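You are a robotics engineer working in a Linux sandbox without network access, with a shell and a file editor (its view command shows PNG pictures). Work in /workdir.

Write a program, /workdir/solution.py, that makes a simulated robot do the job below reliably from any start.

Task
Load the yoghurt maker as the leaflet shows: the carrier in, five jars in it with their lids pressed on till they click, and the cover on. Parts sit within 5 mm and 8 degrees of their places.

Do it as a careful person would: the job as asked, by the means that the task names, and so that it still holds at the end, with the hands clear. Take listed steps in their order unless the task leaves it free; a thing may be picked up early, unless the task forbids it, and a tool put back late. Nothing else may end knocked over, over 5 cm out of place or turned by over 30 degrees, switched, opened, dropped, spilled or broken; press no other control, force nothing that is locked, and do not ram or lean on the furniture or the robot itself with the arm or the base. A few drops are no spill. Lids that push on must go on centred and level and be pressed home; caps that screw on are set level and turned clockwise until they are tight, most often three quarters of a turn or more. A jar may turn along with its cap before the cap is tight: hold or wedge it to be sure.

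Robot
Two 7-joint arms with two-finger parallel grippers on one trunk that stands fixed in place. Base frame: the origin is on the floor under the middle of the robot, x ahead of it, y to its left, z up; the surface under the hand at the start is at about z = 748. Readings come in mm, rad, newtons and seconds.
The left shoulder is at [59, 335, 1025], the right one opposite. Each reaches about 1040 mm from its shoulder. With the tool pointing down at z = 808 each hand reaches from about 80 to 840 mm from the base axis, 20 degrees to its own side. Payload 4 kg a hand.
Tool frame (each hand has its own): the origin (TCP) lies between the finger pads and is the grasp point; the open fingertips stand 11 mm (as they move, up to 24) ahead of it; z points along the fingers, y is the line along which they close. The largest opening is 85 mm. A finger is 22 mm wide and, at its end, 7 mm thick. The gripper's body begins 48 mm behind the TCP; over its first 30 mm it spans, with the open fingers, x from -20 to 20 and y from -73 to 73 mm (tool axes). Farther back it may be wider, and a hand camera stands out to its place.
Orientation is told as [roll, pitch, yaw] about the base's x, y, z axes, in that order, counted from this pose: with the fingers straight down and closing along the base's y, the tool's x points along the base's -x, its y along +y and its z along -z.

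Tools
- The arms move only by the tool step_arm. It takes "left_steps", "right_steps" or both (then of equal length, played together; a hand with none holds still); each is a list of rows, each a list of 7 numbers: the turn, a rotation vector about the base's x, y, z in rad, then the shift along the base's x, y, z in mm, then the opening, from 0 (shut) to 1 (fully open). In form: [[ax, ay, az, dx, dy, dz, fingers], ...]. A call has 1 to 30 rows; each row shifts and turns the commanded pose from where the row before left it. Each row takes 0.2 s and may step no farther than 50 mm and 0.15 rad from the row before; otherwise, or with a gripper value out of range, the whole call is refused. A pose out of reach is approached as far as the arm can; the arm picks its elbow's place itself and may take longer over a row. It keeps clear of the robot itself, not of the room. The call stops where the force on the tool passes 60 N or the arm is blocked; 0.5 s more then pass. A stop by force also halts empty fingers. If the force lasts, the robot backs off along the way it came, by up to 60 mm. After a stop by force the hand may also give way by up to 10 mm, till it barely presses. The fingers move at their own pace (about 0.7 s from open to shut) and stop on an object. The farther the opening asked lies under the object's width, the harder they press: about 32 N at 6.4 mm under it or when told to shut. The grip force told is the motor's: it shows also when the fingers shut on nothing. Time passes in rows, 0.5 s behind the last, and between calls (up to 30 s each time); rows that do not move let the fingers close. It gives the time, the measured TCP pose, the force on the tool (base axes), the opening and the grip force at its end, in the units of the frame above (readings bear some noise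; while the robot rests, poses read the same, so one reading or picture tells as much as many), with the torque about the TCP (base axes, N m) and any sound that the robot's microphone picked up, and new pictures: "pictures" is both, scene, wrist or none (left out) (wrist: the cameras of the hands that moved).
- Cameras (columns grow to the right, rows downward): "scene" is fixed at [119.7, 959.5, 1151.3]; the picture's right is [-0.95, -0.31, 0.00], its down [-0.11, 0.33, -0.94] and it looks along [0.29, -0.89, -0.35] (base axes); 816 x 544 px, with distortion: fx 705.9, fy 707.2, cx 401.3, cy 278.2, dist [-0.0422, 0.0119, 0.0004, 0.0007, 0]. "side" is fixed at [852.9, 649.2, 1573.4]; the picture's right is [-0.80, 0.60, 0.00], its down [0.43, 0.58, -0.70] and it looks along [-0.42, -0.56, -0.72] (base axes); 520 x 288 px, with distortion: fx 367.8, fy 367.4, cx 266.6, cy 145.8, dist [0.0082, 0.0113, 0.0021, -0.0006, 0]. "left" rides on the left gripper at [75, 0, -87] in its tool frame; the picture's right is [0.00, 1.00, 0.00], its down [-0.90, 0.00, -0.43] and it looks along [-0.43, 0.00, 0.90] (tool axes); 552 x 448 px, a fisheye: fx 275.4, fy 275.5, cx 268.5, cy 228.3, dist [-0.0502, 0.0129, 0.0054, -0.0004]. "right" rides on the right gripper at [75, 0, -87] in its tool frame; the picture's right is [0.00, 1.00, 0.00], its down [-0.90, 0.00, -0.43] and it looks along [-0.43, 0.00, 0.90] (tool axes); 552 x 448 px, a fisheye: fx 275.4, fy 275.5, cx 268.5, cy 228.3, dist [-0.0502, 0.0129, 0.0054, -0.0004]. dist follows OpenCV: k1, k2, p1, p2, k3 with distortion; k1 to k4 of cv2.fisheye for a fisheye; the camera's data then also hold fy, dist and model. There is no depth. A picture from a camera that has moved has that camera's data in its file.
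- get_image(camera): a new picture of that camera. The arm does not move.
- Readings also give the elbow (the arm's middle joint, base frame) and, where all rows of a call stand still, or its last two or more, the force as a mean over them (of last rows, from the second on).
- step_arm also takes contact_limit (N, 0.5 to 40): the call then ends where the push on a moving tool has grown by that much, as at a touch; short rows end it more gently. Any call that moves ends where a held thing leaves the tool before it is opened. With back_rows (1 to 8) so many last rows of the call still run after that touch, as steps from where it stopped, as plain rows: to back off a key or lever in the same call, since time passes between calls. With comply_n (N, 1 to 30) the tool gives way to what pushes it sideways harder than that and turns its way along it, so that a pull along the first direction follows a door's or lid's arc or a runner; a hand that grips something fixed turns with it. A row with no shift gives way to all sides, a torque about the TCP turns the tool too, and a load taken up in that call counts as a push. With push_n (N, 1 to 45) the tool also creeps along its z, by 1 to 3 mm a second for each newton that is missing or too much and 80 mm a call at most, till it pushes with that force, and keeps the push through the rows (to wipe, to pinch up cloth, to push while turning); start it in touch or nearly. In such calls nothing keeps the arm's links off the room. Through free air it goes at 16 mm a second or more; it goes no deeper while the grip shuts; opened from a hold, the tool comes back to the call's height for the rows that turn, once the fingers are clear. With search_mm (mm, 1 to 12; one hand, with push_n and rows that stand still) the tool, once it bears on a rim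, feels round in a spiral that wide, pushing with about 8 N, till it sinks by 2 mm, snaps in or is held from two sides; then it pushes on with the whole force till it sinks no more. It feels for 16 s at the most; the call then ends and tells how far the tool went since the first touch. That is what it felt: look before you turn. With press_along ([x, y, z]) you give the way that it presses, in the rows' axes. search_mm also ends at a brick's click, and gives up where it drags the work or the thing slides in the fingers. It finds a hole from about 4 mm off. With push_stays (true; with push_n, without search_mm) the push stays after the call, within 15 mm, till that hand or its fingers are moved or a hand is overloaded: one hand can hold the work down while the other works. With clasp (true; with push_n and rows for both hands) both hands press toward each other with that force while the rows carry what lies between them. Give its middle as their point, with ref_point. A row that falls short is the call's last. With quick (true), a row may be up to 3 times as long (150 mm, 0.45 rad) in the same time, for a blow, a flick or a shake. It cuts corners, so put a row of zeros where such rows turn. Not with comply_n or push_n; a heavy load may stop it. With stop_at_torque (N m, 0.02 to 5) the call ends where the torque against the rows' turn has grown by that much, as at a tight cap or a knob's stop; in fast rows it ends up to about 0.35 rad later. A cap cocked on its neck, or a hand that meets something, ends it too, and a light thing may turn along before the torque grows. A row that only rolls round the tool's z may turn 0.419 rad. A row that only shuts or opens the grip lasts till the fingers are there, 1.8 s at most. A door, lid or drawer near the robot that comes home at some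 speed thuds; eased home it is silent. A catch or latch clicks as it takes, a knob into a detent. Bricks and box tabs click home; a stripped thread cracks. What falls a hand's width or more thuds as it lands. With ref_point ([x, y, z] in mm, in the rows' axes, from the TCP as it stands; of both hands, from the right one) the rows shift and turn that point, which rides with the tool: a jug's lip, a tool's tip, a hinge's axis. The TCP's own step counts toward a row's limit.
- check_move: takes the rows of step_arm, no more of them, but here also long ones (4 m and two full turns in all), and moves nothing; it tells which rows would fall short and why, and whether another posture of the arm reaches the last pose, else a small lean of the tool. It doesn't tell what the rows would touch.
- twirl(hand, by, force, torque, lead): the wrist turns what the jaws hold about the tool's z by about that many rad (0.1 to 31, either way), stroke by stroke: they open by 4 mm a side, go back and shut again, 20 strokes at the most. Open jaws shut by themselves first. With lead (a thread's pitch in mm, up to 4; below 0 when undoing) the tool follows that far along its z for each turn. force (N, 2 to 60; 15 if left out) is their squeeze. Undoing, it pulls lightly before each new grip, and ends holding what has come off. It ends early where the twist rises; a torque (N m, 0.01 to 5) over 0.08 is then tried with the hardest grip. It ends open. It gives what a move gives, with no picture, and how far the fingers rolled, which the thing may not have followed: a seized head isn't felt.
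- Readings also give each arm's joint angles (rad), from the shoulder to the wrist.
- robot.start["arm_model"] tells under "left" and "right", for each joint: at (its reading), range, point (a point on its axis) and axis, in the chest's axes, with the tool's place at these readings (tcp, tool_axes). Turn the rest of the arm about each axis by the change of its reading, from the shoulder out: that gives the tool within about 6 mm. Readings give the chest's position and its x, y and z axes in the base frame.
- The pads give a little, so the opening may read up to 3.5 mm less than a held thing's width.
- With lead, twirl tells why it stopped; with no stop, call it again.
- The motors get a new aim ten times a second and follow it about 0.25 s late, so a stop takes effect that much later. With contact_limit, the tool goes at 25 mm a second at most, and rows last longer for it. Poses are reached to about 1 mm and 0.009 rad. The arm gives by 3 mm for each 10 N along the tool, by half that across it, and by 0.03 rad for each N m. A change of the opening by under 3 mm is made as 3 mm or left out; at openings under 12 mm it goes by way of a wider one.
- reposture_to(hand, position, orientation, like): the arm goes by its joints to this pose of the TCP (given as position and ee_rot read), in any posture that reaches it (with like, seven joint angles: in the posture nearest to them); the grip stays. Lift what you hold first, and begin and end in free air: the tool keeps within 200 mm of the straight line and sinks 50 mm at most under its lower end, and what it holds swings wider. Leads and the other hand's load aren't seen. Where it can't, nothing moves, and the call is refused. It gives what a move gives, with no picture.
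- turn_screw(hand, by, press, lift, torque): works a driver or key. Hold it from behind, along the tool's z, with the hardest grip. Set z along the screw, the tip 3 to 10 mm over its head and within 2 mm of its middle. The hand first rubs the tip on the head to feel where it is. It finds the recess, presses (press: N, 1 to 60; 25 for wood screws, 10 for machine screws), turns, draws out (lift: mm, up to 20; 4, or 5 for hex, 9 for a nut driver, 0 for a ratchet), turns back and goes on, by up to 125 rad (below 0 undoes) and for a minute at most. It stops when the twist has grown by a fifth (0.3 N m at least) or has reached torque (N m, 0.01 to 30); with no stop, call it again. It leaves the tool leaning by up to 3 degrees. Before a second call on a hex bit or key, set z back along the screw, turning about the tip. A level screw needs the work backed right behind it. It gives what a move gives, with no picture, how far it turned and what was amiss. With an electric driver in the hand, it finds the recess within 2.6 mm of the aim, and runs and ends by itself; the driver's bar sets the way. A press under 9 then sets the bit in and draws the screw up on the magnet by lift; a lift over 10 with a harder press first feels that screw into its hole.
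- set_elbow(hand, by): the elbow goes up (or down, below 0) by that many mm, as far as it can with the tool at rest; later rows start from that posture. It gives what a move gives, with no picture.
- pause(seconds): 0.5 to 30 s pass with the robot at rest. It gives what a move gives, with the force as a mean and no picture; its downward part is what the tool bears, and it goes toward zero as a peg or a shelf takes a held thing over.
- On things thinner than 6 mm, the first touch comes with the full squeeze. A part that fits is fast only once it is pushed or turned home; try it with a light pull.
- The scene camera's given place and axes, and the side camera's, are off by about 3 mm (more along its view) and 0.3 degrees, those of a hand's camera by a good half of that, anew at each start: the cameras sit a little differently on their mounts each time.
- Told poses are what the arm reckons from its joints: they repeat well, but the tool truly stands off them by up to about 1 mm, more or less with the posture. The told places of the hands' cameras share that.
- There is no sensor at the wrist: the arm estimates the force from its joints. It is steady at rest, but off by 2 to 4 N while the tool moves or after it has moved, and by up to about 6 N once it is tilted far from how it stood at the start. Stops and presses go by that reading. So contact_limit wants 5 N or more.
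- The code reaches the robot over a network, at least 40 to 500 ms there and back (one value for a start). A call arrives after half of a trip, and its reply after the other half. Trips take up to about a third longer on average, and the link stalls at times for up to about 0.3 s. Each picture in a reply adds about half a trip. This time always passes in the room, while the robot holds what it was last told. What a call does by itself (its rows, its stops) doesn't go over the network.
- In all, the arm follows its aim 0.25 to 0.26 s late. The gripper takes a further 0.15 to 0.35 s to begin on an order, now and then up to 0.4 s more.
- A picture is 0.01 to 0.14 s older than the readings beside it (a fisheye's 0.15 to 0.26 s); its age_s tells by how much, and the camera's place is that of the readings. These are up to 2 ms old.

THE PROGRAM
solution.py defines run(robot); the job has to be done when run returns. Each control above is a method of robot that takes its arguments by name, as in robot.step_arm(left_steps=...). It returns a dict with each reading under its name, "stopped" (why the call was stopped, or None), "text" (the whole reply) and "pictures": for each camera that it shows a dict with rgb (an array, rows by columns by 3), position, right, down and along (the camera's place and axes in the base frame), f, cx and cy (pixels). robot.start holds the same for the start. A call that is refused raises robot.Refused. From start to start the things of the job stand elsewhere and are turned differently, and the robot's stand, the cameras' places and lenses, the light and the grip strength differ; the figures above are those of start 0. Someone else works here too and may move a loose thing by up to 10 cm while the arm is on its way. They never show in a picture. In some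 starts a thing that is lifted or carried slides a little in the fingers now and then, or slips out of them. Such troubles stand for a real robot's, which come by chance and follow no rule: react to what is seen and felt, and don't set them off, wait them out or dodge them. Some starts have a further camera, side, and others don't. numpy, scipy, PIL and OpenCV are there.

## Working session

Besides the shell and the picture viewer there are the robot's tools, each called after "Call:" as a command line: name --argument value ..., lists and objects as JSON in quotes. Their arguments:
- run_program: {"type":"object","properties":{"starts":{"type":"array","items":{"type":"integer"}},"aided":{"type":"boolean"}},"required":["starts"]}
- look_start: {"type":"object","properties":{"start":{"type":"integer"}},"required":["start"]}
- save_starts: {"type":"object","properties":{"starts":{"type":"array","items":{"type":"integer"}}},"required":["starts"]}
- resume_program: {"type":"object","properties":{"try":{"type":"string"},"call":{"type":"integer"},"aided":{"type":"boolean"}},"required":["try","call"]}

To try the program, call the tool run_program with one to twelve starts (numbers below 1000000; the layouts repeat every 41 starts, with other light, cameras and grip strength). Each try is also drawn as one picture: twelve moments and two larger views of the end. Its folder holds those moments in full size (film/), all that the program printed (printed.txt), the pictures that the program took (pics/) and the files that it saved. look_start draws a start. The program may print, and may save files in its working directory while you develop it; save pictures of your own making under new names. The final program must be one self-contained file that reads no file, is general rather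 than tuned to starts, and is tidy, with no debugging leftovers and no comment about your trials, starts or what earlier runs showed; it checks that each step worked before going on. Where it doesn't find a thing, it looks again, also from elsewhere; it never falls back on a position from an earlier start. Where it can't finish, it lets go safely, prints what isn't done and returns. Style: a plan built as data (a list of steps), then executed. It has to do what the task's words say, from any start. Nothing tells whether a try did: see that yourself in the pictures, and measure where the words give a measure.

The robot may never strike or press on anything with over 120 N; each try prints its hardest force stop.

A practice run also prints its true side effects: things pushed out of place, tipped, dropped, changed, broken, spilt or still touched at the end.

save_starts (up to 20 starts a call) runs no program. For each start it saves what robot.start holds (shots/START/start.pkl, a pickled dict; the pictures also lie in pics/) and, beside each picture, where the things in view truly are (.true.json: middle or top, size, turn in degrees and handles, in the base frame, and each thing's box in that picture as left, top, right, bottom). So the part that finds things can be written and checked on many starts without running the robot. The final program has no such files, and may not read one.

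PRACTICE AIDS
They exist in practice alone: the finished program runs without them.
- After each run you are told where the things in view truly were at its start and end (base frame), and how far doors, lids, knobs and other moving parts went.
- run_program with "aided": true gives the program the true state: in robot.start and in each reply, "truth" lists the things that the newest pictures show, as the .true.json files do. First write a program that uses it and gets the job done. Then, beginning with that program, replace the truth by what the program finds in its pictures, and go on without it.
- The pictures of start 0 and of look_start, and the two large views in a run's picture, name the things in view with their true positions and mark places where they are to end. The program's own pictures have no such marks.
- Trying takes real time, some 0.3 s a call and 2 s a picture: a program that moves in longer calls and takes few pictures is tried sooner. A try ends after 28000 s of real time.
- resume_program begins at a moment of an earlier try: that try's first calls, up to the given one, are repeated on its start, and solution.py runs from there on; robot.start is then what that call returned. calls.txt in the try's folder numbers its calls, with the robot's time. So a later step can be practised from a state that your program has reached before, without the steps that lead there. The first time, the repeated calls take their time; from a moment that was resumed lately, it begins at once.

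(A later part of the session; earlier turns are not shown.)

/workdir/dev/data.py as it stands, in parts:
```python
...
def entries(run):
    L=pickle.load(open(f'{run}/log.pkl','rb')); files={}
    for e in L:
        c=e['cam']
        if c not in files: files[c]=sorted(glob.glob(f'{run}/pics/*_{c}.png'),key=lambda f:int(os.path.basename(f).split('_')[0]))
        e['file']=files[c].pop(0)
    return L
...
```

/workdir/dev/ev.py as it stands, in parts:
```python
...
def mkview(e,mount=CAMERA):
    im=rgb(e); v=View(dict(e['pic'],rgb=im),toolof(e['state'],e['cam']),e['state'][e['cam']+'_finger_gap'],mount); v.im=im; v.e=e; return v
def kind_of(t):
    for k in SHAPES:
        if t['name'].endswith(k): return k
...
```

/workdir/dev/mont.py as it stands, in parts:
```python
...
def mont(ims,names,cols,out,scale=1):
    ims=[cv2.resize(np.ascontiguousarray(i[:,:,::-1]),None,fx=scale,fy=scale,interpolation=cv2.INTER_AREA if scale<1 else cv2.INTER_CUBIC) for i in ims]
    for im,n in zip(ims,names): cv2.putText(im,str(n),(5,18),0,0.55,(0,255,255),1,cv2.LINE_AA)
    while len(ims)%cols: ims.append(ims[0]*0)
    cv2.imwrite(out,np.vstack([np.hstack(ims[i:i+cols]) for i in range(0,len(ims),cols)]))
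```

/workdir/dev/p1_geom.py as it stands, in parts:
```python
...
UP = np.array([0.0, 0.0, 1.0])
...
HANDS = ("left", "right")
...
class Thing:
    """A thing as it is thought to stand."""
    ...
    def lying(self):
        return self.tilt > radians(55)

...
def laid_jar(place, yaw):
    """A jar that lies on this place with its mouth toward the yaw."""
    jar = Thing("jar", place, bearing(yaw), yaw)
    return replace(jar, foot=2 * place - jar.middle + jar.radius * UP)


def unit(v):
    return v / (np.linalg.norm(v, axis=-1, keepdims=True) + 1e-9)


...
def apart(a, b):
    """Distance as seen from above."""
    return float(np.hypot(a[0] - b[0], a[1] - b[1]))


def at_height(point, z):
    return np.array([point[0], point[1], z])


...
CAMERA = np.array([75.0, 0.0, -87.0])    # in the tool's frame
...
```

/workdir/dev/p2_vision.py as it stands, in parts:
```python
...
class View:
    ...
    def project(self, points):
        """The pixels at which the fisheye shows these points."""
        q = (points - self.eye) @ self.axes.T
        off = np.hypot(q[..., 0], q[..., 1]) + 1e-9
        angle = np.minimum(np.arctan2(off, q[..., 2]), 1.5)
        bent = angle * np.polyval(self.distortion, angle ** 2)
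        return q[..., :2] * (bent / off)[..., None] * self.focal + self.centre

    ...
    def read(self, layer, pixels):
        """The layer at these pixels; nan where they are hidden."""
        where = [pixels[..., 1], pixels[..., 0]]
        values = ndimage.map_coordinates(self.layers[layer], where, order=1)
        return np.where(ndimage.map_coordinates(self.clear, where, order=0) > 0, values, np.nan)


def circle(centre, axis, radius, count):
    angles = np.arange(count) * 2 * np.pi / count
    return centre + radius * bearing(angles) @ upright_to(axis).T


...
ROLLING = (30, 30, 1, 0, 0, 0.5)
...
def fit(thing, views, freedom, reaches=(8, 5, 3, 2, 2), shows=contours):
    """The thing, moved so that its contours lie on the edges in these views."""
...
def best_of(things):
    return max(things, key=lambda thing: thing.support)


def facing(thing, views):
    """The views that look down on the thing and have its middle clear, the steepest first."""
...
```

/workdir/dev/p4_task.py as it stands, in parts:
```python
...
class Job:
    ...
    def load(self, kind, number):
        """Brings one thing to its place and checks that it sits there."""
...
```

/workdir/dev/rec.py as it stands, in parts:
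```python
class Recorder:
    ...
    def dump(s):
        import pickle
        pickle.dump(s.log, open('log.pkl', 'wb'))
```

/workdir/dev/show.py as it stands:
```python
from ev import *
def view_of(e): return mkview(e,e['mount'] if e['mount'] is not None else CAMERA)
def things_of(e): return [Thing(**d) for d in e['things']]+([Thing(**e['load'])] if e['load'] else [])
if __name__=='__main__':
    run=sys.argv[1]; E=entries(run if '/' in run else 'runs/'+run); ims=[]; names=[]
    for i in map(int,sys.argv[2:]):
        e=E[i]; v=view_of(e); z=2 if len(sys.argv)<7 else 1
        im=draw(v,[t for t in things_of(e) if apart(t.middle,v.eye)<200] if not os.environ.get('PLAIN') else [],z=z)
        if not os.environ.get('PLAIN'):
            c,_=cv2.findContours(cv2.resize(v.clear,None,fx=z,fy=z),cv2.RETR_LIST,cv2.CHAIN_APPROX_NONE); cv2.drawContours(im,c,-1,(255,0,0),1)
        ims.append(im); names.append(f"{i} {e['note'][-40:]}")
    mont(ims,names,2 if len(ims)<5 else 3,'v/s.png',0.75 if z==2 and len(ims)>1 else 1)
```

```bash
cd /workdir && cat dev/t22.py dev/t14.py dev/t34.py; ls dev/t3*.py; cat dev/$(ls dev | grep '^t3' | tail -1)
```

```text
from show import *
import glob
from multiprocessing import Pool
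def one(run):
  E=entries(run); out=[]
  idx=[i for i,e in enumerate(E) if 'examine' in e['note']]
  groups=[]
  for i in idx:
    if groups and groups[-1][-1]==i-1 and len(groups[-1])<4: groups[-1].append(i)
    else: groups.append([i])
  for g in groups:
    S=[e for e in E[:g[0]] if 'scan' in e['note']][-8:]
    b=find_board([view_of(e) for e in S])
    V=[view_of(E[i]) for i in g]; mid=np.mean([v.eye for v in V],0)
    th=min([t for t in things_of(E[g[0]]) if not t.wide],key=lambda t:apart(t.middle,mid))
    r=settled(tumbled(th,V),V,b)
    T=[t for i in g for t in E[i]['truth'] if kind_of(t)==th.kind]
    t=min(T,key=lambda t:apart(t['centre'],r.middle))
    out.append((run[5:],g[0],th.kind,round(inside(b,r.middle)),round(np.degrees(r.tilt)),t['tilt'],round(r.support,2),*(centre(r)-t['centre']).round(1)))
  return out
if __name__=='__main__':
  R=sum(Pool(2).map(one,[r for r in sorted(glob.glob(sys.argv[1])) if os.path.exists(r+'/log.pkl')]),[])
  print(len(R),'support pct',np.percentile([r[6] for r in R],[0,10,50]))
  for r in R:
    if r[6]<.55 or abs(r[4]-r[5])>3 or max(map(abs,r[7:]))>2.2: print(*r)
# first survey of each run against the truth
from show import *
import glob
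from multiprocessing import Pool
def one(run):
  E=entries(run); S=[]
  for e in E:
    if 'scan' in e['note']: S.append(e)
    elif S: break
  S=S[:8]; ms={h:camera_mount([dict(x['pic'],rgb=rgb(x)) for x in S if x['cam']==h],toolof([x for x in S if x['cam']==h][-1]['state'],h)) for h in HANDS}
  V=[mkview(e,ms[e['cam']]) for e in S]; T=truths(S); b=find_board(V); others=[]; out=[]
  for k,n in (('base',1),*COUNT.items()):
    F=find(k,n,V,b,others); others+=F
    if len(F)<n: out.append((run[5:],k,'MISSING',n-len(F)))
    for f in F:
      t=min([t for t in T if kind_of(t)==k],key=lambda t:np.linalg.norm(centre(f)-t['centre'])); d=centre(f)-t['centre']
      out.append((run[5:],k,round(inside(b,f.middle)),round(np.degrees(f.tilt)),t['tilt'],round(f.support,2),*d.round(1)))
  return out
if __name__=='__main__':
  R=sum(Pool(2).map(one,sorted(glob.glob(sys.argv[1]))),[])
  for k in SHAPES:
    s=[r[5] for r in R if r[1]==k and len(r)>4]
    if s: print(k,len(s),np.percentile(s,[0,10,50]).round(2))
  for r in R:
    if len(r)==4 or r[5]<.52 or abs(r[3]-r[4])>5 or max(map(abs,r[6:]))>4: print(*r)
from t32 import *
# each examine round of the failed run
G=[view(f) for f in F if num(f)>222]; b=Thing(**pickle.load(open('/tmp/c2058.pkl','rb'))[0])
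groups=[];cur=[]
for v in G:
    if v.eye[2]<1050: cur.append(v)
    elif cur: groups.append(cur); cur=[]
for X in groups+[cur]:
    if X:
        j=laid_jar(np.array([368,480,748.]),0.); t=tumbled(j,X); s=settled(t,X,b)
        print([v.f[:3] for v in X],t.middle.round(1),t.axis.round(2),round(t.support,2),'->',s.middle.round(1),s.axis.round(2),round(s.support,2))
dev/t3.py
dev/t30.py
dev/t31.py
dev/t32.py
dev/t33.py
dev/t34.py
from t32 import *
# each examine round of the failed run
G=[view(f) for f in F if num(f)>222]; b=Thing(**pickle.load(open('/tmp/c2058.pkl','rb'))[0])
groups=[];cur=[]
for v in G:
    if v.eye[2]<1050: cur.append(v)
    elif cur: groups.append(cur); cur=[]
for X in groups+[cur]:
    if X:
        j=laid_jar(np.array([368,480,748.]),0.); t=tumbled(j,X); s=settled(t,X,b)
        print([v.f[:3] for v in X],t.middle.round(1),t.axis.round(2),round(t.support,2),'->',s.middle.round(1),s.axis.round(2),round(s.support,2))
```

```bash
cd /workdir && cat dev/t32.py; cat > dev/t35.py <<'EOF'
from show import *
import glob
n=0
for run in sorted(glob.glob('runs/*')):
    if not os.path.exists(run+'/log.pkl'): continue
    try: E=pickle.load(open(run+'/log.pkl','rb'))
    except Exception as ex: continue
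    L={}
    for i,e in enumerate(E):
        if not isinstance(e,dict): break
        for t in e.get('truth') or []:
            if t['name'].endswith('jar') and t['tilt']>70 and t['centre'][2]<800:
                L.setdefault((t['name'],tuple(np.round(np.array(t['centre'])/10).astype(int).tolist())),[]).append(i); ex=t
    if L: print(run,{k:len(v) for k,v in L.items()})
print(ex)
EOF
python3 dev/t35.py
```

```text
from ev import *
import json,glob
run='runs/021_start2058'
F=sorted(glob.glob(run+'/pics/*.png'),key=lambda f:int(os.path.basename(f).split('_')[0]))
CT=np.array([[0,1,0],[-.9,0,-.43],[-.43,0,.9]]); CT=CT/np.linalg.norm(CT,axis=1,keepdims=True)
def view(f):
    p=json.load(open(f[:-3]+'json')); p['rgb']=cv2.imread(f)[:,:,::-1].copy()
    A=np.array([p[k] for k in('right','down','along')]); ax=A.T@CT
    v=View(p,Pose(np.array(p['position'])-ax@CAMERA,ax),85,CAMERA); v.im=p['rgb']; v.f=os.path.basename(f); return v
num=lambda f:int(os.path.basename(f).split('_')[0])
class R: start=pickle.load(open('shots/0/start.pkl','rb'))
if __name__=='__main__':
    V=[view(f) for f in F if 255<num(f)<275]; X=[view(f) for f in F if 275<num(f)<284]
    print([(v.f,v.eye.round().tolist()) for v in V+X])
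    b=find_board(V); print(b.foot,np.degrees(b.yaw))
    J=find('jar',5,V,b,[]); 
    for j in J: print('survey',j.middle.round(1),j.axis.round(2),round(j.support,2),'inside',inside(b,j.middle).round(1),'bottom',j.bottom.round(1))
    j=[j for j in J if j.middle[1]>400][0]; s=settled(tumbled(j,X),X,b); print('examined',s.middle.round(1),s.axis.round(2),round(s.support,2),s.bottom.round(1))
    s.yaw=azimuth(s.axis)
    job=Job(R); job.board=b; job.parts['base',0]=Thing('base',np.array([592,33,760.]),yaw=radians(179)); job.loose=[s,Thing('cover',np.array([596,278,760.]))]
    np.set_printoptions(linewidth=200,precision=1,suppress=True)
    for L in (RAISING_LEANS,TURNING_LEANS): print(np.degrees(L),job.holds(s,L)[0].max(1),np.degrees(HEADINGS[job.holds(s,L)[0].argmax(1)]))
    mont([draw(v,[s],z=2,box=(s.middle,80)) for v in X],[v.f for v in X],4,'v/s.png',1)
    pickle.dump((vars(b),vars(s)),open('/tmp/c2058.pkl','wb'))
runs/008_start50 {('yoghurt jar', (63, 57, 77)): 21}
runs/008_start58 {('yoghurt jar', (65, 39, 77)): 21}
runs/008_start60 {('yoghurt jar', (56, 62, 77)): 21}
runs/008_start77 {('yoghurt jar', (48, 63, 77)): 21}
runs/008_start80 {('yoghurt jar', (34, 49, 77)): 18}
runs/010_start9 {('yoghurt jar', (63, 57, 77)): 50}
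runs/011_start6 {('yoghurt jar', (56, 59, 77)): 62}
runs/012_start13 {('yoghurt jar', (51, 58, 77)): 39}
runs/012_start17 {('yoghurt jar', (65, 39, 77)): 45}
runs/012_start19 {('yoghurt jar', (56, 62, 77)): 45}
runs/013_start23 {('yoghurt jar', (37, 39, 79)): 49, ('yoghurt jar', (37, 22, 79)): 6}
runs/013_start28 {('yoghurt jar', (63, 44, 77)): 84, ('yoghurt jar', (84, 14, 79)): 150}
runs/013_start30 {('yoghurt jar', (35, 23, 79)): 48, ('yoghurt jar', (45, 2, 3)): 118}
runs/014_start31 {('yoghurt jar', (51, 55, 77)): 79}
runs/014_start32 {('yoghurt jar', (46, 56, 78)): 50}
runs/014_start33 {('yoghurt jar', (45, 55, 78)): 44}
runs/014_start35 {('yoghurt jar', (46, 12, 79)): 97, ('yoghurt jar', (50, 20, 79)): 169}
runs/014_start36 {('yoghurt jar', (48, 63, 77)): 145}
runs/015_start38 {('yoghurt jar', (54, 46, 77)): 39}
runs/015_start39 {('yoghurt jar', (34, 49, 77)): 49}
runs/015_start72 {('yoghurt jar', (51, 55, 77)): 39}
runs/015_start73 {('yoghurt jar', (46, 56, 78)): 39}
runs/015_start74 {('yoghurt jar', (45, 55, 78)): 44}
runs/015_start77 {('yoghurt jar', (48, 63, 77)): 45}
runs/016_start115 {('yoghurt jar', (45, 55, 78)): 129}
runs/016_start28 {('yoghurt jar', (63, 44, 77)): 45}
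runs/016_start60 {('yoghurt jar', (56, 62, 77)): 45}
runs/016_start79 {('yoghurt jar', (54, 46, 77)): 39}
runs/016_start80 {('yoghurt jar', (34, 49, 77)): 144, ('yoghurt jar', (13, 15, 7)): 216}
runs/016_start9 {('yoghurt jar', (63, 57, 77)): 45}
runs/017_start115 {('yoghurt jar', (45, 55, 78)): 44}
runs/017_start80 {('yoghurt jar', (34, 49, 77)): 50}
runs/017_start82 {('yoghurt jar', (33, 56, 78)): 14}
runs/017_start85 {('yoghurt jar', (50, 60, 78)): 24}
runs/017_start88 {('yoghurt jar', (56, 59, 77)): 45}
runs/019_start17 {('yoghurt jar', (65, 39, 77)): 33}
runs/022_start13 {('yoghurt jar', (51, 58, 77)): 23, ('yoghurt jar', (47, -4, 79)): 5, ('yoghurt jar', (54, -9, 79)): 101}
runs/022_start33 {('yoghurt jar', (45, 55, 78)): 23, ('yoghurt jar', (52, -12, 79)): 6}
runs/022_start6 {('yoghurt jar', (56, 59, 77)): 34, ('yoghurt jar', (52, 0, 79)): 6}
runs/022_start9 {('yoghurt jar', (63, 57, 77)): 23, ('yoghurt jar', (76, -5, 79)): 94}
{'name': 'yoghurt jar', 'centre': [759.0, -53.0, 787.0], 'size': [54.0, 54.0, 68.0], 'yaw': 20.0, 'tilt': 90, 'foot_top_z': [749.0, 825.0]}
```

```bash
cd /workdir && grep -v '^    #' runs/022_start13/dev.txt | cut -c1-170 | sed -n 1,200p | grep -v 'stock \(lid\|cover\|carrier\|base\)' | head -90; echo; grep -v '^    #' runs/022_start9/dev.txt | cut -c1-170 | grep -v 'stock \(lid\|cover\|carrier\|base\)' | sed -n 14,70p
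```

```text
STEP find the things #0
  stock jar [433 392 760] s0.77 err [0.2 -0.6 0.0] tilt 0/0
  stock jar [428 134 760] s0.71 err [0.7 -0.2 0.0] tilt 0/0
  stock jar [390 234 760] s0.69 err [0.4 1.1 0.0] tilt 0/0
  stock jar [406 311 760] s0.64 err [0.4 -0.1 0.0] tilt 0/0
  stock jar [514 541 775] s0.63 err [0.4 -0.0 1.0] tilt 90/90
  label err [0.6 0.3 0.0] tilt 0/0 yaw 0.2
STEP carrier in #21
  fit confirm<load base pic13 s0.97 moved [-1.0 0.9 -0.2] err [-0.4 1.3 -0.2] tilt 0/0 yaw 0.2
 take carrier right lean 18 take 35 give 35 merit 14.5 from [601 -162 760] to [599 93 802]
  fit confirm<take carrier pic14 s0.91 moved [-0.7 -0.9 0.0] err [-0.3 -0.4 0.0] tilt 0/0 yaw 0.3
  fit confirm<take carrier pic15 s0.91 moved [-0.0 0.4 0.2] err [-0.3 0.1 0.2] tilt 0/0 yaw 0.3
 seat
  let go at [599.3 93.4 801.8]
  fit confirm<verify carrier pic16 s0.72 moved [1.0 0.6 0.4] err [-0.4 -0.1 0.4] tilt 0/0 yaw 0.3
STEP lying #44
STEP lying #0
  examined jar [-0.10 1.00 0.00] err [-0.0 -0.1 1.0] tilt 90/90
 take jar left lean 90 take 72 give 12 merit 14.4 from [513 541 775] to [438 -26 787]
  fit confirm<take jar pic21 s0.72 moved [0.2 0.2 0.0] err [0.2 0.2 1.0] tilt 90/90
  fit confirm<take jar pic22 s0.73 moved [-0.2 0.2 0.0] err [0.0 0.4 1.0] tilt 90/90
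 set_down
  let go at [438.7 -26.1 787.8]
  examined jar [1.00 -0.00 0.00] err [-0.3 0.8 0.0] tilt 90/90
 take jar right lean 62 take 24 give 84 merit 13.7 from [438 -43 787] to [468 -26 760]
  fit confirm<take jar pic27 s0.71 moved [-0.2 0.3 0.0] err [-0.5 1.1 0.0] tilt 90/90
  fit confirm<take jar pic28 s0.02 moved [-10.7 -5.6 0.0] err [-82.2 38.5 0.0] tilt 90/90
  !! take: the jar is not where it was
 recover
 free_hands
  stock jar [433 392 760] s0.78 err [0.2 -0.5 0.0] tilt 0/0
  stock jar [391 233 760] s0.73 err [0.6 0.5 0.0] tilt 0/0
  stock jar [428 134 760] s0.71 err [0.7 -0.5 0.0] tilt 0/0
  stock jar [546 -113 787] s0.67 err [-2.0 9.3 0.0] tilt 90/90
  stock jar [406 311 760] s0.67 err [0.2 -0.1 0.0] tilt 0/0
STEP lying #110
STEP lying #0
  examined jar [0.33 -0.95 0.00] err [-0.9 3.1 0.0] tilt 90/90
 take jar right lean 62 take -47 give -12 merit 14.3 from [525 -55 787] to [548 -87 760]
  fit confirm<take jar pic41 s0.55 moved [0.7 -0.1 0.0] err [-0.2 3.1 0.0] tilt 90/90
  fit confirm<take jar pic42 s0.15 moved [2.1 -8.1 0.0] err [1.9 -5.1 0.0] tilt 90/90
  !! take: the jar is not where it was
 recover
 free_hands
  stock jar [433 393 760] s0.77 err [0.3 -0.4 0.0] tilt 0/0
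  stock jar [428 134 760] s0.75 err [0.6 -0.3 0.0] tilt 0/0
  stock jar [390 233 760] s0.73 err [0.5 0.5 0.0] tilt 0/0
  stock jar [406 311 760] s0.69 err [0.0 -0.4 0.0] tilt 0/0
  stock jar [546 -114 787] s0.66 err [-1.8 7.9 0.0] tilt 90/90
STEP lying #147
STEP lying #0
  examined jar [0.33 -0.94 0.00] err [-0.7 3.1 0.0] tilt 90/90
 take jar right lean 62 take -59 give 72 merit 10.8 from [525 -55 787] to [548 -87 760]
  fit confirm<take jar pic55 s0.58 moved [0.7 -0.5 0.0] err [0.1 2.7 0.0] tilt 90/90
  fit confirm<take jar pic56 s0.19 moved [1.0 -8.0 0.0] err [1.1 -5.3 0.0] tilt 90/90
  !! take: the jar is not where it was
 recover
 free_hands
  stock jar [433 392 760] s0.75 err [0.3 -0.8 0.0] tilt 0/0
  stock jar [428 134 760] s0.72 err [0.6 -0.4 0.0] tilt 0/0
  stock jar [390 234 760] s0.72 err [0.5 0.6 0.0] tilt 0/0
  stock jar [546 -114 787] s0.66 err [-1.9 8.6 0.0] tilt 90/90
  stock jar [406 311 760] s0.64 err [0.4 0.1 0.0] tilt 0/0
  stock jar [433 392 760] s0.73 err [0.3 -0.6 0.0] tilt 0/0
  stock jar [390 234 760] s0.71 err [0.4 0.6 0.0] tilt 0/0
  stock jar [406 311 760] s0.71 err [0.5 0.1 0.0] tilt 0/0
  stock jar [546 -114 787] s0.70 err [-2.3 8.4 0.0] tilt 90/90
  stock jar [428 134 760] s0.66 err [0.6 -0.4 0.0] tilt 0/0
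STEP lying #206
STEP lying #0
  examined jar [0.33 -0.94 0.00] err [-0.7 2.6 0.0] tilt 90/90
 take jar right lean 62 take -47 give 60 merit 11.7 from [525 -55 787] to [547 -86 760]
  fit confirm<take jar pic79 s0.55 moved [0.1 0.4 0.0] err [-0.6 3.0 0.0] tilt 90/90
  fit confirm<take jar pic80 s0.17 moved [1.6 -8.8 0.0] err [1.1 -5.8 0.0] tilt 90/90
  !! take: the jar is not where it was
 recover
 free_hands
  stock jar [433 392 760] s0.76 err [0.1 -0.6 0.0] tilt 0/0
  stock jar [428 134 760] s0.72 err [0.6 -0.4 0.0] tilt 0/0
  stock jar [390 234 760] s0.71 err [0.5 0.8 0.0] tilt 0/0
  stock jar [546 -113 787] s0.67 err [-2.0 9.0 0.0] tilt 90/90
  stock jar [406 311 760] s0.65 err [0.2 0.1 0.0] tilt 0/0
  stock jar [433 393 760] s0.76 err [0.2 -0.3 0.0] tilt 0/0
  stock jar [406 311 760] s0.73 err [0.2 0.4 0.0] tilt 0/0
  stock jar [390 234 760] s0.72 err [0.3 0.8 0.0] tilt 0/0
  stock jar [546 -114 787] s0.71 err [-2.2 8.6 0.0] tilt 90/90
  stock jar [428 134 760] s0.66 err [0.6 -0.3 0.0] tilt 0/0
STEP lying #265
STEP lying #0
  examined jar [0.33 -0.94 0.00] err [-0.7 2.8 0.0] tilt 90/90

  let go at [740.4 91.3 801.9]
  fit confirm<verify carrier pic16 s0.75 moved [-0.5 0.1 -0.3] err [-0.7 -0.2 -0.3] tilt 0/0 yaw 0.6
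STEP lying #44
STEP lying #0
  examined jar [-0.04 1.00 0.00] err [-1.8 0.1 1.0] tilt 90/90
 take jar left lean 90 take 92 give -34 merit 8.3 from [630 535 775] to [640 -59 787]
  fit confirm<take jar pic21 s0.73 moved [0.8 0.8 0.0] err [-1.0 0.9 1.0] tilt 90/90
  fit confirm<take jar pic22 s0.67 moved [-0.1 0.3 0.0] err [-1.1 1.2 1.0] tilt 90/90
 set_down
  let go at [640.6 -58.9 787.7]
  !! examine: the jar is not where it was
 recover
 free_hands
  stock jar [766 -74 787] s0.70 err [-3.9 10.8 0.0] tilt 90/90
  stock jar [567 132 760] s0.64 err [-1.4 1.9 0.0] tilt 0/0
  stock jar [535 553 748] s0.61 err [-1.8 1.2 0.0] tilt 0/0
  stock jar [589 224 760] s0.60 err [-1.3 2.0 0.0] tilt 0/0
  stock jar [572 320 760] s0.59 err [-1.9 1.1 0.0] tilt 0/0
STEP lying #102
STEP lying #0
  examined jar [-0.33 0.94 0.00] err [-3.1 9.5 0.0] tilt 90/90
 recover
 free_hands
  stock jar [766 -74 787] s0.71 err [-3.7 10.6 0.0] tilt 90/90
  stock jar [567 132 760] s0.65 err [-1.1 2.0 0.0] tilt 0/0
  stock jar [535 553 748] s0.61 err [-1.8 1.5 0.0] tilt 0/0
  stock jar [589 224 760] s0.60 err [-0.7 2.2 0.0] tilt 0/0
  stock jar [572 320 760] s0.57 err [-2.0 1.2 0.0] tilt 0/0
STEP lying #132
STEP lying #0
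  examined jar [-0.32 0.95 0.00] err [-3.1 9.7 0.0] tilt 90/90
 recover
 free_hands
  stock jar [766 -74 787] s0.66 err [-3.9 10.8 0.0] tilt 90/90
  stock jar [566 132 760] s0.65 err [-1.7 1.9 0.0] tilt 0/0
  stock jar [535 553 748] s0.62 err [-1.9 1.5 0.0] tilt 0/0
  stock jar [589 224 760] s0.62 err [-1.4 1.9 0.0] tilt 0/0
  stock jar [572 320 760] s0.61 err [-2.0 1.1 0.0] tilt 0/0
  stock jar [572 320 760] s0.67 err [-1.6 1.4 0.0] tilt 0/0
  stock jar [535 553 748] s0.67 err [-1.8 1.3 0.0] tilt 0/0
  stock jar [567 132 760] s0.62 err [-1.3 2.0 0.0] tilt 0/0
  stock jar [588 224 760] s0.61 err [-1.5 1.8 0.0] tilt 0/0
  stock jar [766 -74 787] s0.58 err [-4.2 10.9 0.0] tilt 90/90
STEP lying #184
STEP lying #0
  examined jar [-0.33 0.95 0.00] err [-2.9 9.3 0.0] tilt 90/90
 recover
 free_hands
  stock jar [766 -74 787] s0.68 err [-4.3 11.1 0.0] tilt 90/90
  stock jar [566 132 760] s0.63 err [-1.7 1.8 0.0] tilt 0/0
  stock jar [535 553 748] s0.62 err [-1.9 1.4 0.0] tilt 0/0
  stock jar [589 224 760] s0.61 err [-1.3 1.9 0.0] tilt 0/0
  stock jar [572 320 760] s0.61 err [-1.9 1.0 0.0] tilt 0/0
  stock jar [535 553 748] s0.67 err [-1.9 1.1 0.0] tilt 0/0
  stock jar [572 320 760] s0.66 err [-2.0 1.3 0.0] tilt 0/0
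  stock jar [766 -74 787] s0.61 err [-4.2 11.0 0.0] tilt 90/90
  stock jar [588 224 760] s0.60 err [-1.7 1.6 0.0] tilt 0/0
```

```bash
cd /workdir && grep -n -A42 'set_down' runs/022_start13/dev.txt | cut -c1-150 | head -48; echo; grep -n -A12 'set_down' runs/022_start9/dev.txt | cut -c1-150 | head -16; for s in 33 6; do grep -v '^    #' runs/022_start$s/dev.txt | grep -A14 'STEP lying #0' | cut -c1-150; done; cat runs/022_start13/printed.txt | tail -12; ls runs/022_start13
```

```text
76: set_down
77-    #66 t148 step l n22  [487.4 -29.5 925.9] F[-1 1 -1] gap 53.3 q[0.7 0.8 -0.1 1.1 0.2 1.4 -0.9]  
78-    #67 t152 step l n17 {'contact_limit': 10} [487.7 -29.0 842.7] F[-0 1 -4] gap 53.3 q[0.7 0.9 -0.1 1.2 0.2 1.2 -0.9]  
79-    #68 t153 step l n2  [487.8 -29.1 842.7] F[-0 1 -4] gap 53.3 q[0.7 0.9 -0.1 1.2 0.2 1.2 -0.9]  
80-    #69 t159 step l n26 {'contact_limit': 7} [488.1 -29.2 802.8] F[-0 -0 -2] gap 53.3 q[0.7 0.9 -0.1 1.2 0.3 1.2 -0.9] stopped in row 23 (left hand
81-    #70 t160 step l n6 {'contact_limit': 7} [488.3 -29.4 802.8] F[-0 0 -2] gap 53.3 q[0.7 0.9 -0.1 1.2 0.2 1.2 -0.9] stopped in row 4 (left hand): 
82-  let go at [438.7 -26.1 787.8]
83-    #71 t162 step l n1  [488.4 -29.6 803.1] F[-0 -1 1] gap 63.5 q[0.7 0.9 -0.1 1.2 0.2 1.2 -0.9]  
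84-    #72 t164 step l n4  [487.9 -29.7 902.0] F[0 2 2] gap 63.5 q[0.7 0.8 -0.1 1.1 0.2 1.4 -0.9]  
85-    #73 t165 step l n1  [488.0 -29.7 901.4] F[0 2 2] gap 85.1 q[0.7 0.8 -0.1 1.1 0.2 1.4 -0.9]  
86-    #74 t168 step l n10  [435.0 119.8 895.6] F[-0 -1 -1] gap 85.1 q[0.0 0.4 -0.5 2.0 0.2 0.5 0.1]  
87-    #76 t170 step l n4  [528.3 28.1 904.8] F[-1 0 -0] gap 85.1 q[0.4 0.7 -0.3 1.3 0.3 1.2 0.1]  
88-    #78 t173 step l n5  [419.0 -81.8 905.2] F[-2 -1 -0] gap 85.1 q[0.7 0.7 -0.3 1.3 0.2 1.1 -0.2]  
89-    #80 t175 step l n5  [334.9 43.9 905.0] F[-0 1 -1] gap 85.1 q[0.4 0.4 -0.5 1.9 0.3 0.9 0.2]  
90-  examined jar [1.00 -0.00 0.00] err [-0.3 0.8 0.0] tilt 90/90
91-    #82 t179 step l n7  [368.2 302.7 1039.5] F[-1 1 1] gap 85.1 q[-0.2 0.0 -0.3 1.9 0.0 1.3 1.2]  
92-    #83 t184 repo l n0  [399.6 560.4 1039.8] F[-0 0 1] gap 85.1 q[-0.6 0.3 -0.0 1.6 -0.0 1.3 0.0]  
93- take jar right lean 62 take 24 give 84 merit 13.7 from [438 -43 787] to [468 -26 760]
94-    #84 t187 step r n13  [494.3 -84.3 909.3] F[2 -1 0] gap 85.1 q[0.0 0.9 -0.4 1.2 -0.2 1.5 -0.2]  
95-  fit confirm<take jar pic27 s0.71 moved [-0.2 0.3 0.0] err [-0.5 1.1 0.0] tilt 90/90
96-    #86 t189 step r n1  [494.1 -84.8 909.2] F[2 -1 0] gap 70.0 q[0.0 0.9 -0.4 1.2 -0.2 1.5 -0.2]  
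97-    #87 t190 step r n2  [494.7 -84.8 879.8] F[3 0 1] gap 70.0 q[0.0 0.9 -0.4 1.2 -0.2 1.4 -0.2]  
98-    #88 t195 step r n19 {'contact_limit': 10} [494.7 -46.3 798.6] F[1 -1 1] gap 70.0 q[0.1 1.1 -0.4 1.2 -0.2 1.3 -0.2]  
99-  fit confirm<take jar pic28 s0.02 moved [-10.7 -5.6 0.0] err [-82.2 38.5 0.0] tilt 90/90
100-  !! take: the jar is not where it was
101- recover
102- free_hands
103-    #90 t197 step r n4  [495.2 -46.1 910.7] F[3 0 -1] gap 70.0 q[0.1 0.9 -0.4 1.1 -0.2 1.5 -0.2]  
104-    #91 t200 step r n7  [448.6 -302.6 1039.1] F[2 -2 0] gap 70.0 q[-0.4 0.6 -0.4 1.2 -0.2 1.8 0.1]  
105-    #92 t203 repo r n0  [400.1 -559.9 1039.4] F[-1 -1 -0] gap 70.0 q[-0.6 0.3 -0.0 1.6 0.0 1.3 0.0]  
106-    #93 t205 step l n7  [380.3 449.6 1040.0] F[-0 2 0] gap 85.1 q[-0.5 0.0 -0.1 1.9 -0.1 1.1 0.4]  
107-    #95 t208 step l n9  [380.1 129.0 1039.5] F[-1 1 0] gap 85.1 q[0.1 0.1 -0.6 1.8 0.2 1.2 -0.8]  
108-    #97 t211 step l n6  [600.6 130.5 1039.6] F[-2 0 -1] gap 85.1 q[0.1 0.6 -0.6 1.1 0.4 1.4 -0.6]  
109-    #99 t214 step l n9  [599.1 449.6 1040.9] F[1 1 -1] gap 85.1 q[-0.6 0.6 -0.6 1.2 0.3 1.3 0.0]  
110-    #101 t217 repo l n0  [399.3 560.1 1039.6] F[0 1 -0] gap 85.1 q[-0.6 0.3 -0.0 1.6 0.0 1.3 0.0]  
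111-    #102 t219 step r n1  [400.0 -559.5 1039.5] F[2 -1 -1] gap 85.1 q[-0.6 0.3 -0.0 1.6 0.0 1.3 0.0]  
112-    #103 t222 step r n7  [380.7 -450.5 1040.5] F[-0 -1 -1] gap 85.1 q[-0.6 0.0 -0.2 1.9 -0.1 1.1 0.4]  
113-    #105 t225 step r n9  [378.9 -129.5 1039.0] F[-0 -1 -0] gap 85.1 q[0.0 0.1 -0.7 1.8 0.2 1.2 -0.8]  
114-    #107 t228 step r n6  [600.5 -130.7 1040.4] F[-1 -1 -1] gap 85.1 q[0.1 0.6 -0.6 1.1 0.4 1.4 -0.6]  
115-    #109 t231 step r n9  [600.1 -449.6 1039.7] F[-1 -1 -1] gap 85.1 q[-0.6 0.6 -0.6 1.2 0.3 1.3 0.0]  
116-  stock cover [602 357 760] s0.79 err [0.3 -0.0 -0.5] tilt 0/0
117-  stock jar [433 392 760] s0.78 err [0.2 -0.5 0.0] tilt 0/0
118-  stock jar [391 233 760] s0.73 err [0.6 0.5 0.0] tilt 0/0

76: set_down
77-    #66 t130 step l n26  [648.0 -107.2 925.1] F[-1 -0 -1] gap 52.8 q[0.8 1.0 -0.1 0.9 0.7 1.2 0.1]  
78-    #67 t134 step l n18 {'contact_limit': 10} [648.6 -107.1 840.5] F[-1 1 -2] gap 52.8 q[0.8 1.1 -0.1 1.0 0.8 1.0 -0.0]  
79-    #68 t135 step l n2  [647.9 -107.6 840.5] F[-1 1 -2] gap 52.8 q[0.8 1.1 -0.1 1.0 0.8 1.0 -0.0]  
80-    #69 t141 step l n26 {'contact_limit': 7} [648.6 -108.6 800.3] F[-0 1 -0] gap 52.8 q[0.9 1.1 -0.1 1.0 0.8 1.0 -0.1] stopped in row 25 (left hand
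81-    #70 t142 step l n6 {'contact_limit': 7} [648.2 -108.3 800.4] F[-1 1 1] gap 52.8 q[0.8 1.1 -0.1 1.0 0.8 1.0 -0.1] stopped in row 5 (left hand): 
82-  let go at [640.6 -58.9 787.7]
83-    #71 t144 step l n1  [648.2 -108.2 800.3] F[-1 1 1] gap 63.7 q[0.8 1.1 -0.1 1.0 0.8 1.0 -0.1]  
84-    #72 t146 step l n4  [647.8 -108.2 912.8] F[-2 -1 0] gap 63.7 q[0.8 1.0 -0.1 0.9 0.7 1.2 0.1]  
85-    #73 t148 step l n1  [647.9 -108.0 913.6] F[-2 -1 1] gap 85.3 q[0.8 1.0 -0.1 0.9 0.7 1.2 0.1]  
86-    #74 t151 step l n12  [606.0 44.5 895.7] F[-0 -0 1] gap 85.3 q[0.3 0.7 -0.2 1.4 0.3 0.8 -0.3]  
87-    #76 t153 step l n7  [502.9 301.6 1040.3] F[-1 -0 1] gap 85.3 q[-0.3 0.2 -0.3 1.7 -0.1 1.0 0.4]  
88-    #77 t156 repo l n0  [400.5 559.2 1039.9] F[-1 -1 0] gap 85.3 q[-0.6 0.3 -0.0 1.6 0.0 1.3 0.0]  
STEP lying #0
  examined jar [0.09 1.00 0.00] err [0.6 -1.6 0.0] tilt 90/90
 take jar left lean 90 take 73 give -12 merit 13.1 from [448 512 775] to [481 -117 787]
  fit confirm<take jar pic21 s0.58 moved [0.8 0.3 0.0] err [1.4 -1.3 0.0] tilt 90/90
  fit confirm<take jar pic22 s0.61 moved [0.1 -0.6 0.0] err [1.6 -1.9 0.0] tilt 90/90
 set_down
  let go at [481.6 -117.6 787.1]
  examined jar [1.00 -0.01 0.00] err [-2.4 0.1 1.0] tilt 90/90
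 take jar right lean 62 take 23 give 72 merit 13.6 from [481 -116 787] to [511 -117 760]
  fit confirm<take jar pic27 s0.71 moved [2.3 -0.4 0.0] err [-0.0 -0.3 1.0] tilt 90/90
  fit confirm<take jar pic28 s0.54 moved [0.6 -0.3 0.0] err [0.5 -0.6 1.0] tilt 90/90
 set_down
  let go at [511.1 -117.6 761.3]
STEP lying #0
  examined jar [-0.10 0.99 0.00] err [-0.7 -0.2 1.0] tilt 90/90
 take jar left lean 90 take 60 give 12 merit 14.3 from [559 559 775] to [484 -1 787]
  fit confirm<take jar pic32 s0.77 moved [-0.6 0.5 0.0] err [-1.3 0.3 1.0] tilt 90/90
  fit confirm<take jar pic33 s0.74 moved [0.3 0.1 0.0] err [-1.0 0.5 1.0] tilt 90/90
 set_down
  let go at [483.6 -1.9 787.9]
  examined jar [1.00 0.00 0.00] err [-0.1 0.2 0.0] tilt 90/90
 take jar right lean 70 take 24 give 72 merit 14.4 from [483 -3 787] to [514 -1 760]
  fit confirm<take jar pic38 s0.68 moved [-0.8 0.8 0.0] err [-1.0 1.0 0.0] tilt 90/90
  fit confirm<take jar pic39 s0.33 moved [0.4 -1.1 0.0] err [-0.5 -0.2 0.0] tilt 90/90
 set_down
  let go at [514.0 -0.4 760.6]
lying: the jar is not where it was
lying: the jar is not where it was
lying: the jar is not where it was
lying: the jar is not where it was
lying: the jar is not where it was
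lying: the jar is not where it was
Not done: lying
calls.txt
dev.txt
film
film.png
log.pkl
pics
printed.txt
solution.py
```

```bash
cd /workdir && cat > dev/t36.py <<'EOF'
# groups of views of lying jars, with the fitted jar; cached
from show import *
import glob
from multiprocessing import Pool
def one(run):
    E=entries(run); out=[]
    if not E or 'mount' not in E[0]: return out
    groups=[]
    for i,e in enumerate(E):
        k='scan' if 'scan' in e['note'] else 'examine' if 'examine' in e['note'] else None
        if not k: continue
        if groups and groups[-1][0]==k and groups[-1][1][-1]==i-1 and len(groups[-1][1])<(8 if k=='scan' else 4): groups[-1][1].append(i)
        else: groups.append((k,[i]))
    ms={}
    for e in E:
        if e['mount'] is not None and e['cam'] in HANDS and not np.allclose(e['mount'],CAMERA): ms.setdefault(e['cam'],e['mount'])
    seen={}
    for k,g in groups:
        T={tuple(np.round(np.array(t['centre'])/15)):t for i in g for t in E[i]['truth'] or [] if kind_of(t)=='jar' and t['tilt']>85 and 760<t['centre'][2]<795}
        for key,t in T.items():
            c=np.array(t['centre'])
            if k=='examine' and (len(g)<4 or apart(np.mean([E[i]['pic']['position'] for i in g],0),c)>40): continue
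            seen[k,key]=seen.get((k,key),0)+1
            if seen[k,key]>2: continue
            V=[mkview(E[i],ms.get(E[i]['cam'],CAMERA)) for i in g]
            floor=at_height(c,c[2]-27); V2=facing(laid_jar(floor,0.),V)
            if not V2: continue
            j=best_of(fit(laid_jar(floor,y),V2,ROLLING,(6,4,3,2)) for y in np.radians([0,45,90,135]))
            j=best_of(fit(replace(j,foot=j.foot+by*j.axis),V2,ROLLING,(4,3,2)) for by in (-12,-6,0,6,12))
            d=(c-j.middle)@j.axis
            if d<0: j=replace(j,foot=2*j.middle-j.foot,axis=-j.axis)
            out.append(dict(run=run,kind=k,g=g,ms=ms,jar=vars(j),d=abs(d),c=c))
    return out
if __name__=='__main__':
    runs=[r for r in sorted(glob.glob('runs/0[12]*')) if os.path.exists(r+'/log.pkl') and r[5:8]>='012']
    R=sum(Pool(2).map(one,runs),[])
    pickle.dump(R,open('/tmp/lying.pkl','wb'))
    for r in R: print(r['run'][5:],r['kind'],r['g'][0],r['c'],r['jar']['axis'].round(2)[:2],round(r['jar']['support'],2),round(r['d'],1))
EOF
time python3 dev/t36.py
```

```text
012_start13 scan 4 [510. 575. 774.] [-0.09  1.  ] 0.73 3.4
012_start13 examine 33 [510. 575. 774.] [-0.1  1. ] 0.68 3.9
012_start17 scan 4 [654. 388. 774.] [0.02 1.  ] 0.65 4.2
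012_start17 examine 39 [654. 388. 774.] [0.01 1.  ] 0.68 3.9
012_start19 scan 4 [558. 618. 774.] [0. 1.] 0.63 3.8
012_start19 examine 39 [558. 618. 774.] [-0.03  1.  ] 0.54 4.6
013_start23 scan 37 [368. 391. 787.] [-1.    0.05] 0.69 3.8
013_start23 scan 56 [368. 391. 787.] [-1.    0.05] 0.61 2.8
013_start23 examine 85 [374. 216. 787.] [0.52 0.85] 0.73 4.2
013_start28 scan 4 [628. 445. 774.] [0.08 1.  ] 0.7 3.7
013_start28 scan 21 [628. 445. 774.] [0.07 1.  ] 0.67 3.7
013_start28 scan 47 [838. 141. 787.] [-0.29  0.96] 0.74 5.2
013_start28 scan 55 [838. 141. 787.] [-0.28  0.96] 0.76 6.0
013_start30 scan 31 [350. 232. 787.] [-0.92  0.39] 0.71 4.6
013_start30 scan 39 [350. 232. 787.] [-0.93  0.38] 0.63 4.4
014_start31 scan 4 [513. 548. 774.] [0.07 1.  ] 0.76 2.8
014_start31 scan 21 [513. 548. 774.] [0.08 1.  ] 0.78 3.3
014_start31 examine 73 [513. 548. 774.] [0.07 1.  ] 0.71 4.1
014_start32 scan 4 [461. 561. 775.] [-0.08  1.  ] 0.73 3.3
014_start32 scan 20 [461. 561. 775.] [-0.08  1.  ] 0.73 3.3
014_start32 examine 44 [461. 561. 775.] [-0.09  1.  ] 0.64 3.4
014_start33 scan 4 [451. 547. 775.] [0.12 0.99] 0.7 3.9
014_start33 examine 38 [451. 547. 775.] [0.1 1. ] 0.57 5.6
014_start35 scan 31 [457. 116. 787.] [-0.98  0.2 ] 0.63 7.8
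014_start35 scan 57 [500. 205. 787.] [-0.61 -0.79] 0.62 6.4
014_start35 scan 57 [457. 116. 787.] [-0.98  0.21] 0.59 7.6
014_start35 scan 71 [500. 205. 787.] [-0.6 -0.8] 0.64 6.8
014_start35 examine 89 [500. 205. 787.] [-0.59 -0.81] 0.53 6.9
014_start35 examine 93 [457. 116. 787.] [-0.98  0.21] 0.61 4.6
014_start35 examine 105 [500. 205. 787.] [-0.58 -0.81] 0.49 5.7
014_start35 examine 121 [457. 116. 787.] [-0.98  0.21] 0.59 4.0
014_start36 scan 4 [475. 627. 774.] [-0.07  1.  ] 0.77 6.9
014_start36 scan 12 [475. 627. 774.] [-0.07  1.  ] 0.77 7.7
015_start38 scan 4 [541. 465. 774.] [0.07 1.  ] 0.74 2.8
015_start38 examine 33 [541. 465. 774.] [0.07 1.  ] 0.69 3.5
015_start39 scan 4 [337. 488. 774.] [-0.11  0.99] 0.62 4.7
015_start72 scan 4 [513. 548. 774.] [0.09 1.  ] 0.75 2.7
015_start72 examine 33 [513. 548. 774.] [0.06 1.  ] 0.65 3.9
015_start73 scan 4 [461. 561. 775.] [-0.07  1.  ] 0.71 3.2
015_start73 examine 33 [461. 561. 775.] [-0.1  1. ] 0.63 4.8
015_start74 scan 4 [451. 547. 775.] [0.1  0.99] 0.8 4.3
015_start74 examine 38 [451. 547. 775.] [0.1 1. ] 0.69 4.9
015_start77 scan 4 [475. 627. 774.] [-0.06  1.  ] 0.71 5.3
015_start77 examine 39 [475. 627. 774.] [-0.06  1.  ] 0.6 6.1
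016_start115 scan 4 [451. 547. 775.] [0.11 0.99] 0.63 2.7
016_start115 scan 16 [451. 547. 775.] [0.1  0.99] 0.64 3.1
016_start115 examine 123 [451. 547. 775.] [0.1 1. ] 0.56 4.2
016_start28 scan 4 [628. 445. 774.] [0.08 1.  ] 0.68 3.7
016_start28 examine 39 [628. 445. 774.] [0.08 1.  ] 0.72 4.3
016_start60 scan 4 [558. 618. 774.] [-0.01  1.  ] 0.72 5.6
016_start60 examine 39 [558. 618. 774.] [-0.02  1.  ] 0.66 6.0
016_start79 scan 4 [541. 465. 774.] [0.09 1.  ] 0.64 7.9
016_start79 examine 33 [541. 465. 774.] [0.09 1.  ] 0.54 4.6
016_start80 scan 4 [337. 488. 774.] [-0.11  0.99] 0.73 2.7
016_start80 scan 32 [337. 488. 774.] [-0.12  0.99] 0.72 2.3
016_start80 examine 138 [337. 488. 774.] [-0.09  1.  ] 0.58 3.6
016_start9 scan 4 [630. 569. 774.] [-0.03  1.  ] 0.6 2.2
016_start9 examine 39 [630. 569. 774.] [-0.05  1.  ] 0.63 3.0
017_start115 scan 4 [451. 547. 775.] [0.11 0.99] 0.63 2.9
017_start115 examine 38 [451. 547. 775.] [0.1 1. ] 0.53 3.3
017_start80 scan 4 [337. 488. 774.] [-0.13  0.99] 0.72 2.5
017_start80 examine 44 [337. 488. 774.] [-0.1  1. ] 0.57 3.6
017_start82 scan 44 [332. 557. 775.] [-0.74  0.67] 0.69 5.2
017_start82 examine 52 [332. 557. 775.] [-0.73  0.68] 0.55 5.9
017_start85 scan 40 [501. 601. 775.] [0.08 1.  ] 0.76 6.9
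017_start85 examine 58 [501. 601. 775.] [0.07 1.  ] 0.67 4.6
017_start88 scan 4 [556. 592. 774.] [-0.1  1. ] 0.72 3.6
017_start88 examine 39 [556. 592. 774.] [-0.11  0.99] 0.68 3.4
019_start17 scan 4 [654. 388. 774.] [0. 1.] 0.66 5.5
019_start17 scan 17 [654. 388. 774.] [0.02 1.  ] 0.68 5.2
022_start13 scan 4 [510. 575. 774.] [-0.09  1.  ] 0.73 3.4
022_start13 examine 17 [510. 575. 774.] [-0.1   0.99] 0.65 3.9
022_start13 examine 23 [472. -44. 787.] [1. 0.] 0.62 4.5
022_start13 scan 29 [537. -90. 787.] [ 0.32 -0.95] 0.67 5.5
022_start13 examine 37 [537. -90. 787.] [ 0.32 -0.95] 0.67 7.3
022_start13 scan 43 [537. -90. 787.] [ 0.32 -0.95] 0.66 4.1
022_start13 examine 51 [537. -90. 787.] [ 0.33 -0.94] 0.69 7.3
022_start33 scan 4 [451. 547. 775.] [0.11 0.99] 0.7 3.9
022_start33 examine 17 [451. 547. 775.] [0.1  0.99] 0.59 5.7
022_start33 examine 23 [ 517. -117.  786.] [ 1.   -0.02] 0.59 6.4
022_start6 scan 4 [556. 593. 774.] [-0.09  1.  ] 0.69 3.1
022_start6 scan 16 [556. 593. 774.] [-0.09  1.  ] 0.69 3.2
022_start6 examine 28 [556. 593. 774.] [-0.1   0.99] 0.69 3.9
022_start6 examine 34 [517.  -3. 787.] [1. 0.] 0.66 4.2
022_start9 scan 4 [630. 569. 774.] [-0.01  1.  ] 0.6 1.5
022_start9 examine 17 [630. 569. 774.] [-0.04  1.  ] 0.64 3.1
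022_start9 scan 27 [759. -53. 787.] [ 0.33 -0.94] 0.73 7.1
022_start9 examine 35 [759. -53. 787.] [ 0.33 -0.94] 0.54 6.6
022_start9 scan 39 [759. -53. 787.] [ 0.33 -0.95] 0.75 7.0
022_start9 examine 47 [759. -53. 787.] [ 0.34 -0.94] 0.58 5.2
real	0m20.146s
user	0m22.115s
sys	0m2.822s
```

```bash
cd /workdir && cat > dev/t37.py <<'EOF'
from show import *
R=pickle.load(open('/tmp/lying.pkl','rb')); _E={}
def views(r):
    if r['run'] not in _E: _E[r['run']]=entries(r['run'])
    E=_E[r['run']]; V=[mkview(E[i],r['ms'].get(E[i]['cam'],CAMERA)) for i in r['g']]
    j=Thing(**r['jar']); return j,facing(j,V)
def profile(j,V,toward,A):
    across=unit(np.cross(UP,j.axis)); out=[]
    for v in V:
        if (v.eye-j.middle-30*toward)@toward>-40:
            out.append([np.nanmedian(v.read('pale',v.project(np.array([j.middle+a*toward+b*across for b in (-12,-6,0,6,12)])))) for a in A])
    return np.array(out)
if __name__=='__main__':
    warnings.simplefilter('ignore')
    sel=[r for r in R if (r['run'][5:],r['g'][0]) in (('022_start9',35),('022_start13',37),('022_start6',34),('014_start35',89))]
    ims=[];names=[]
    for r in sel:
        j,V=views(r)
        for v in V:
            im=cv2.resize(v.im,None,fx=3,fy=3,interpolation=cv2.INTER_CUBIC)
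            for a,c in ((33,(0,255,0)),(45,(0,0,255)),(-33,(255,0,0)),(-45,(0,0,255))):
                for b in (-12,0,12):
                    p=(v.project(j.middle+a*j.axis+b*unit(np.cross(UP,j.axis)))+.5)*3-.5; cv2.circle(im,tuple(int(x) for x in p),2,c,-1)
            u,w=((v.project(j.middle)+.5)*3).astype(int); b=170
            ims.append(np.pad(im,((b,b),(b,b),(0,0)))[w:w+2*b,u:u+2*b]); names.append(r['run'][5:]+f" {(v.eye-j.middle)@j.axis:.0f}")
    mont(ims,names,4,'v/s.png',1)
EOF
python3 dev/t37.py
```

```text
(no output)
```

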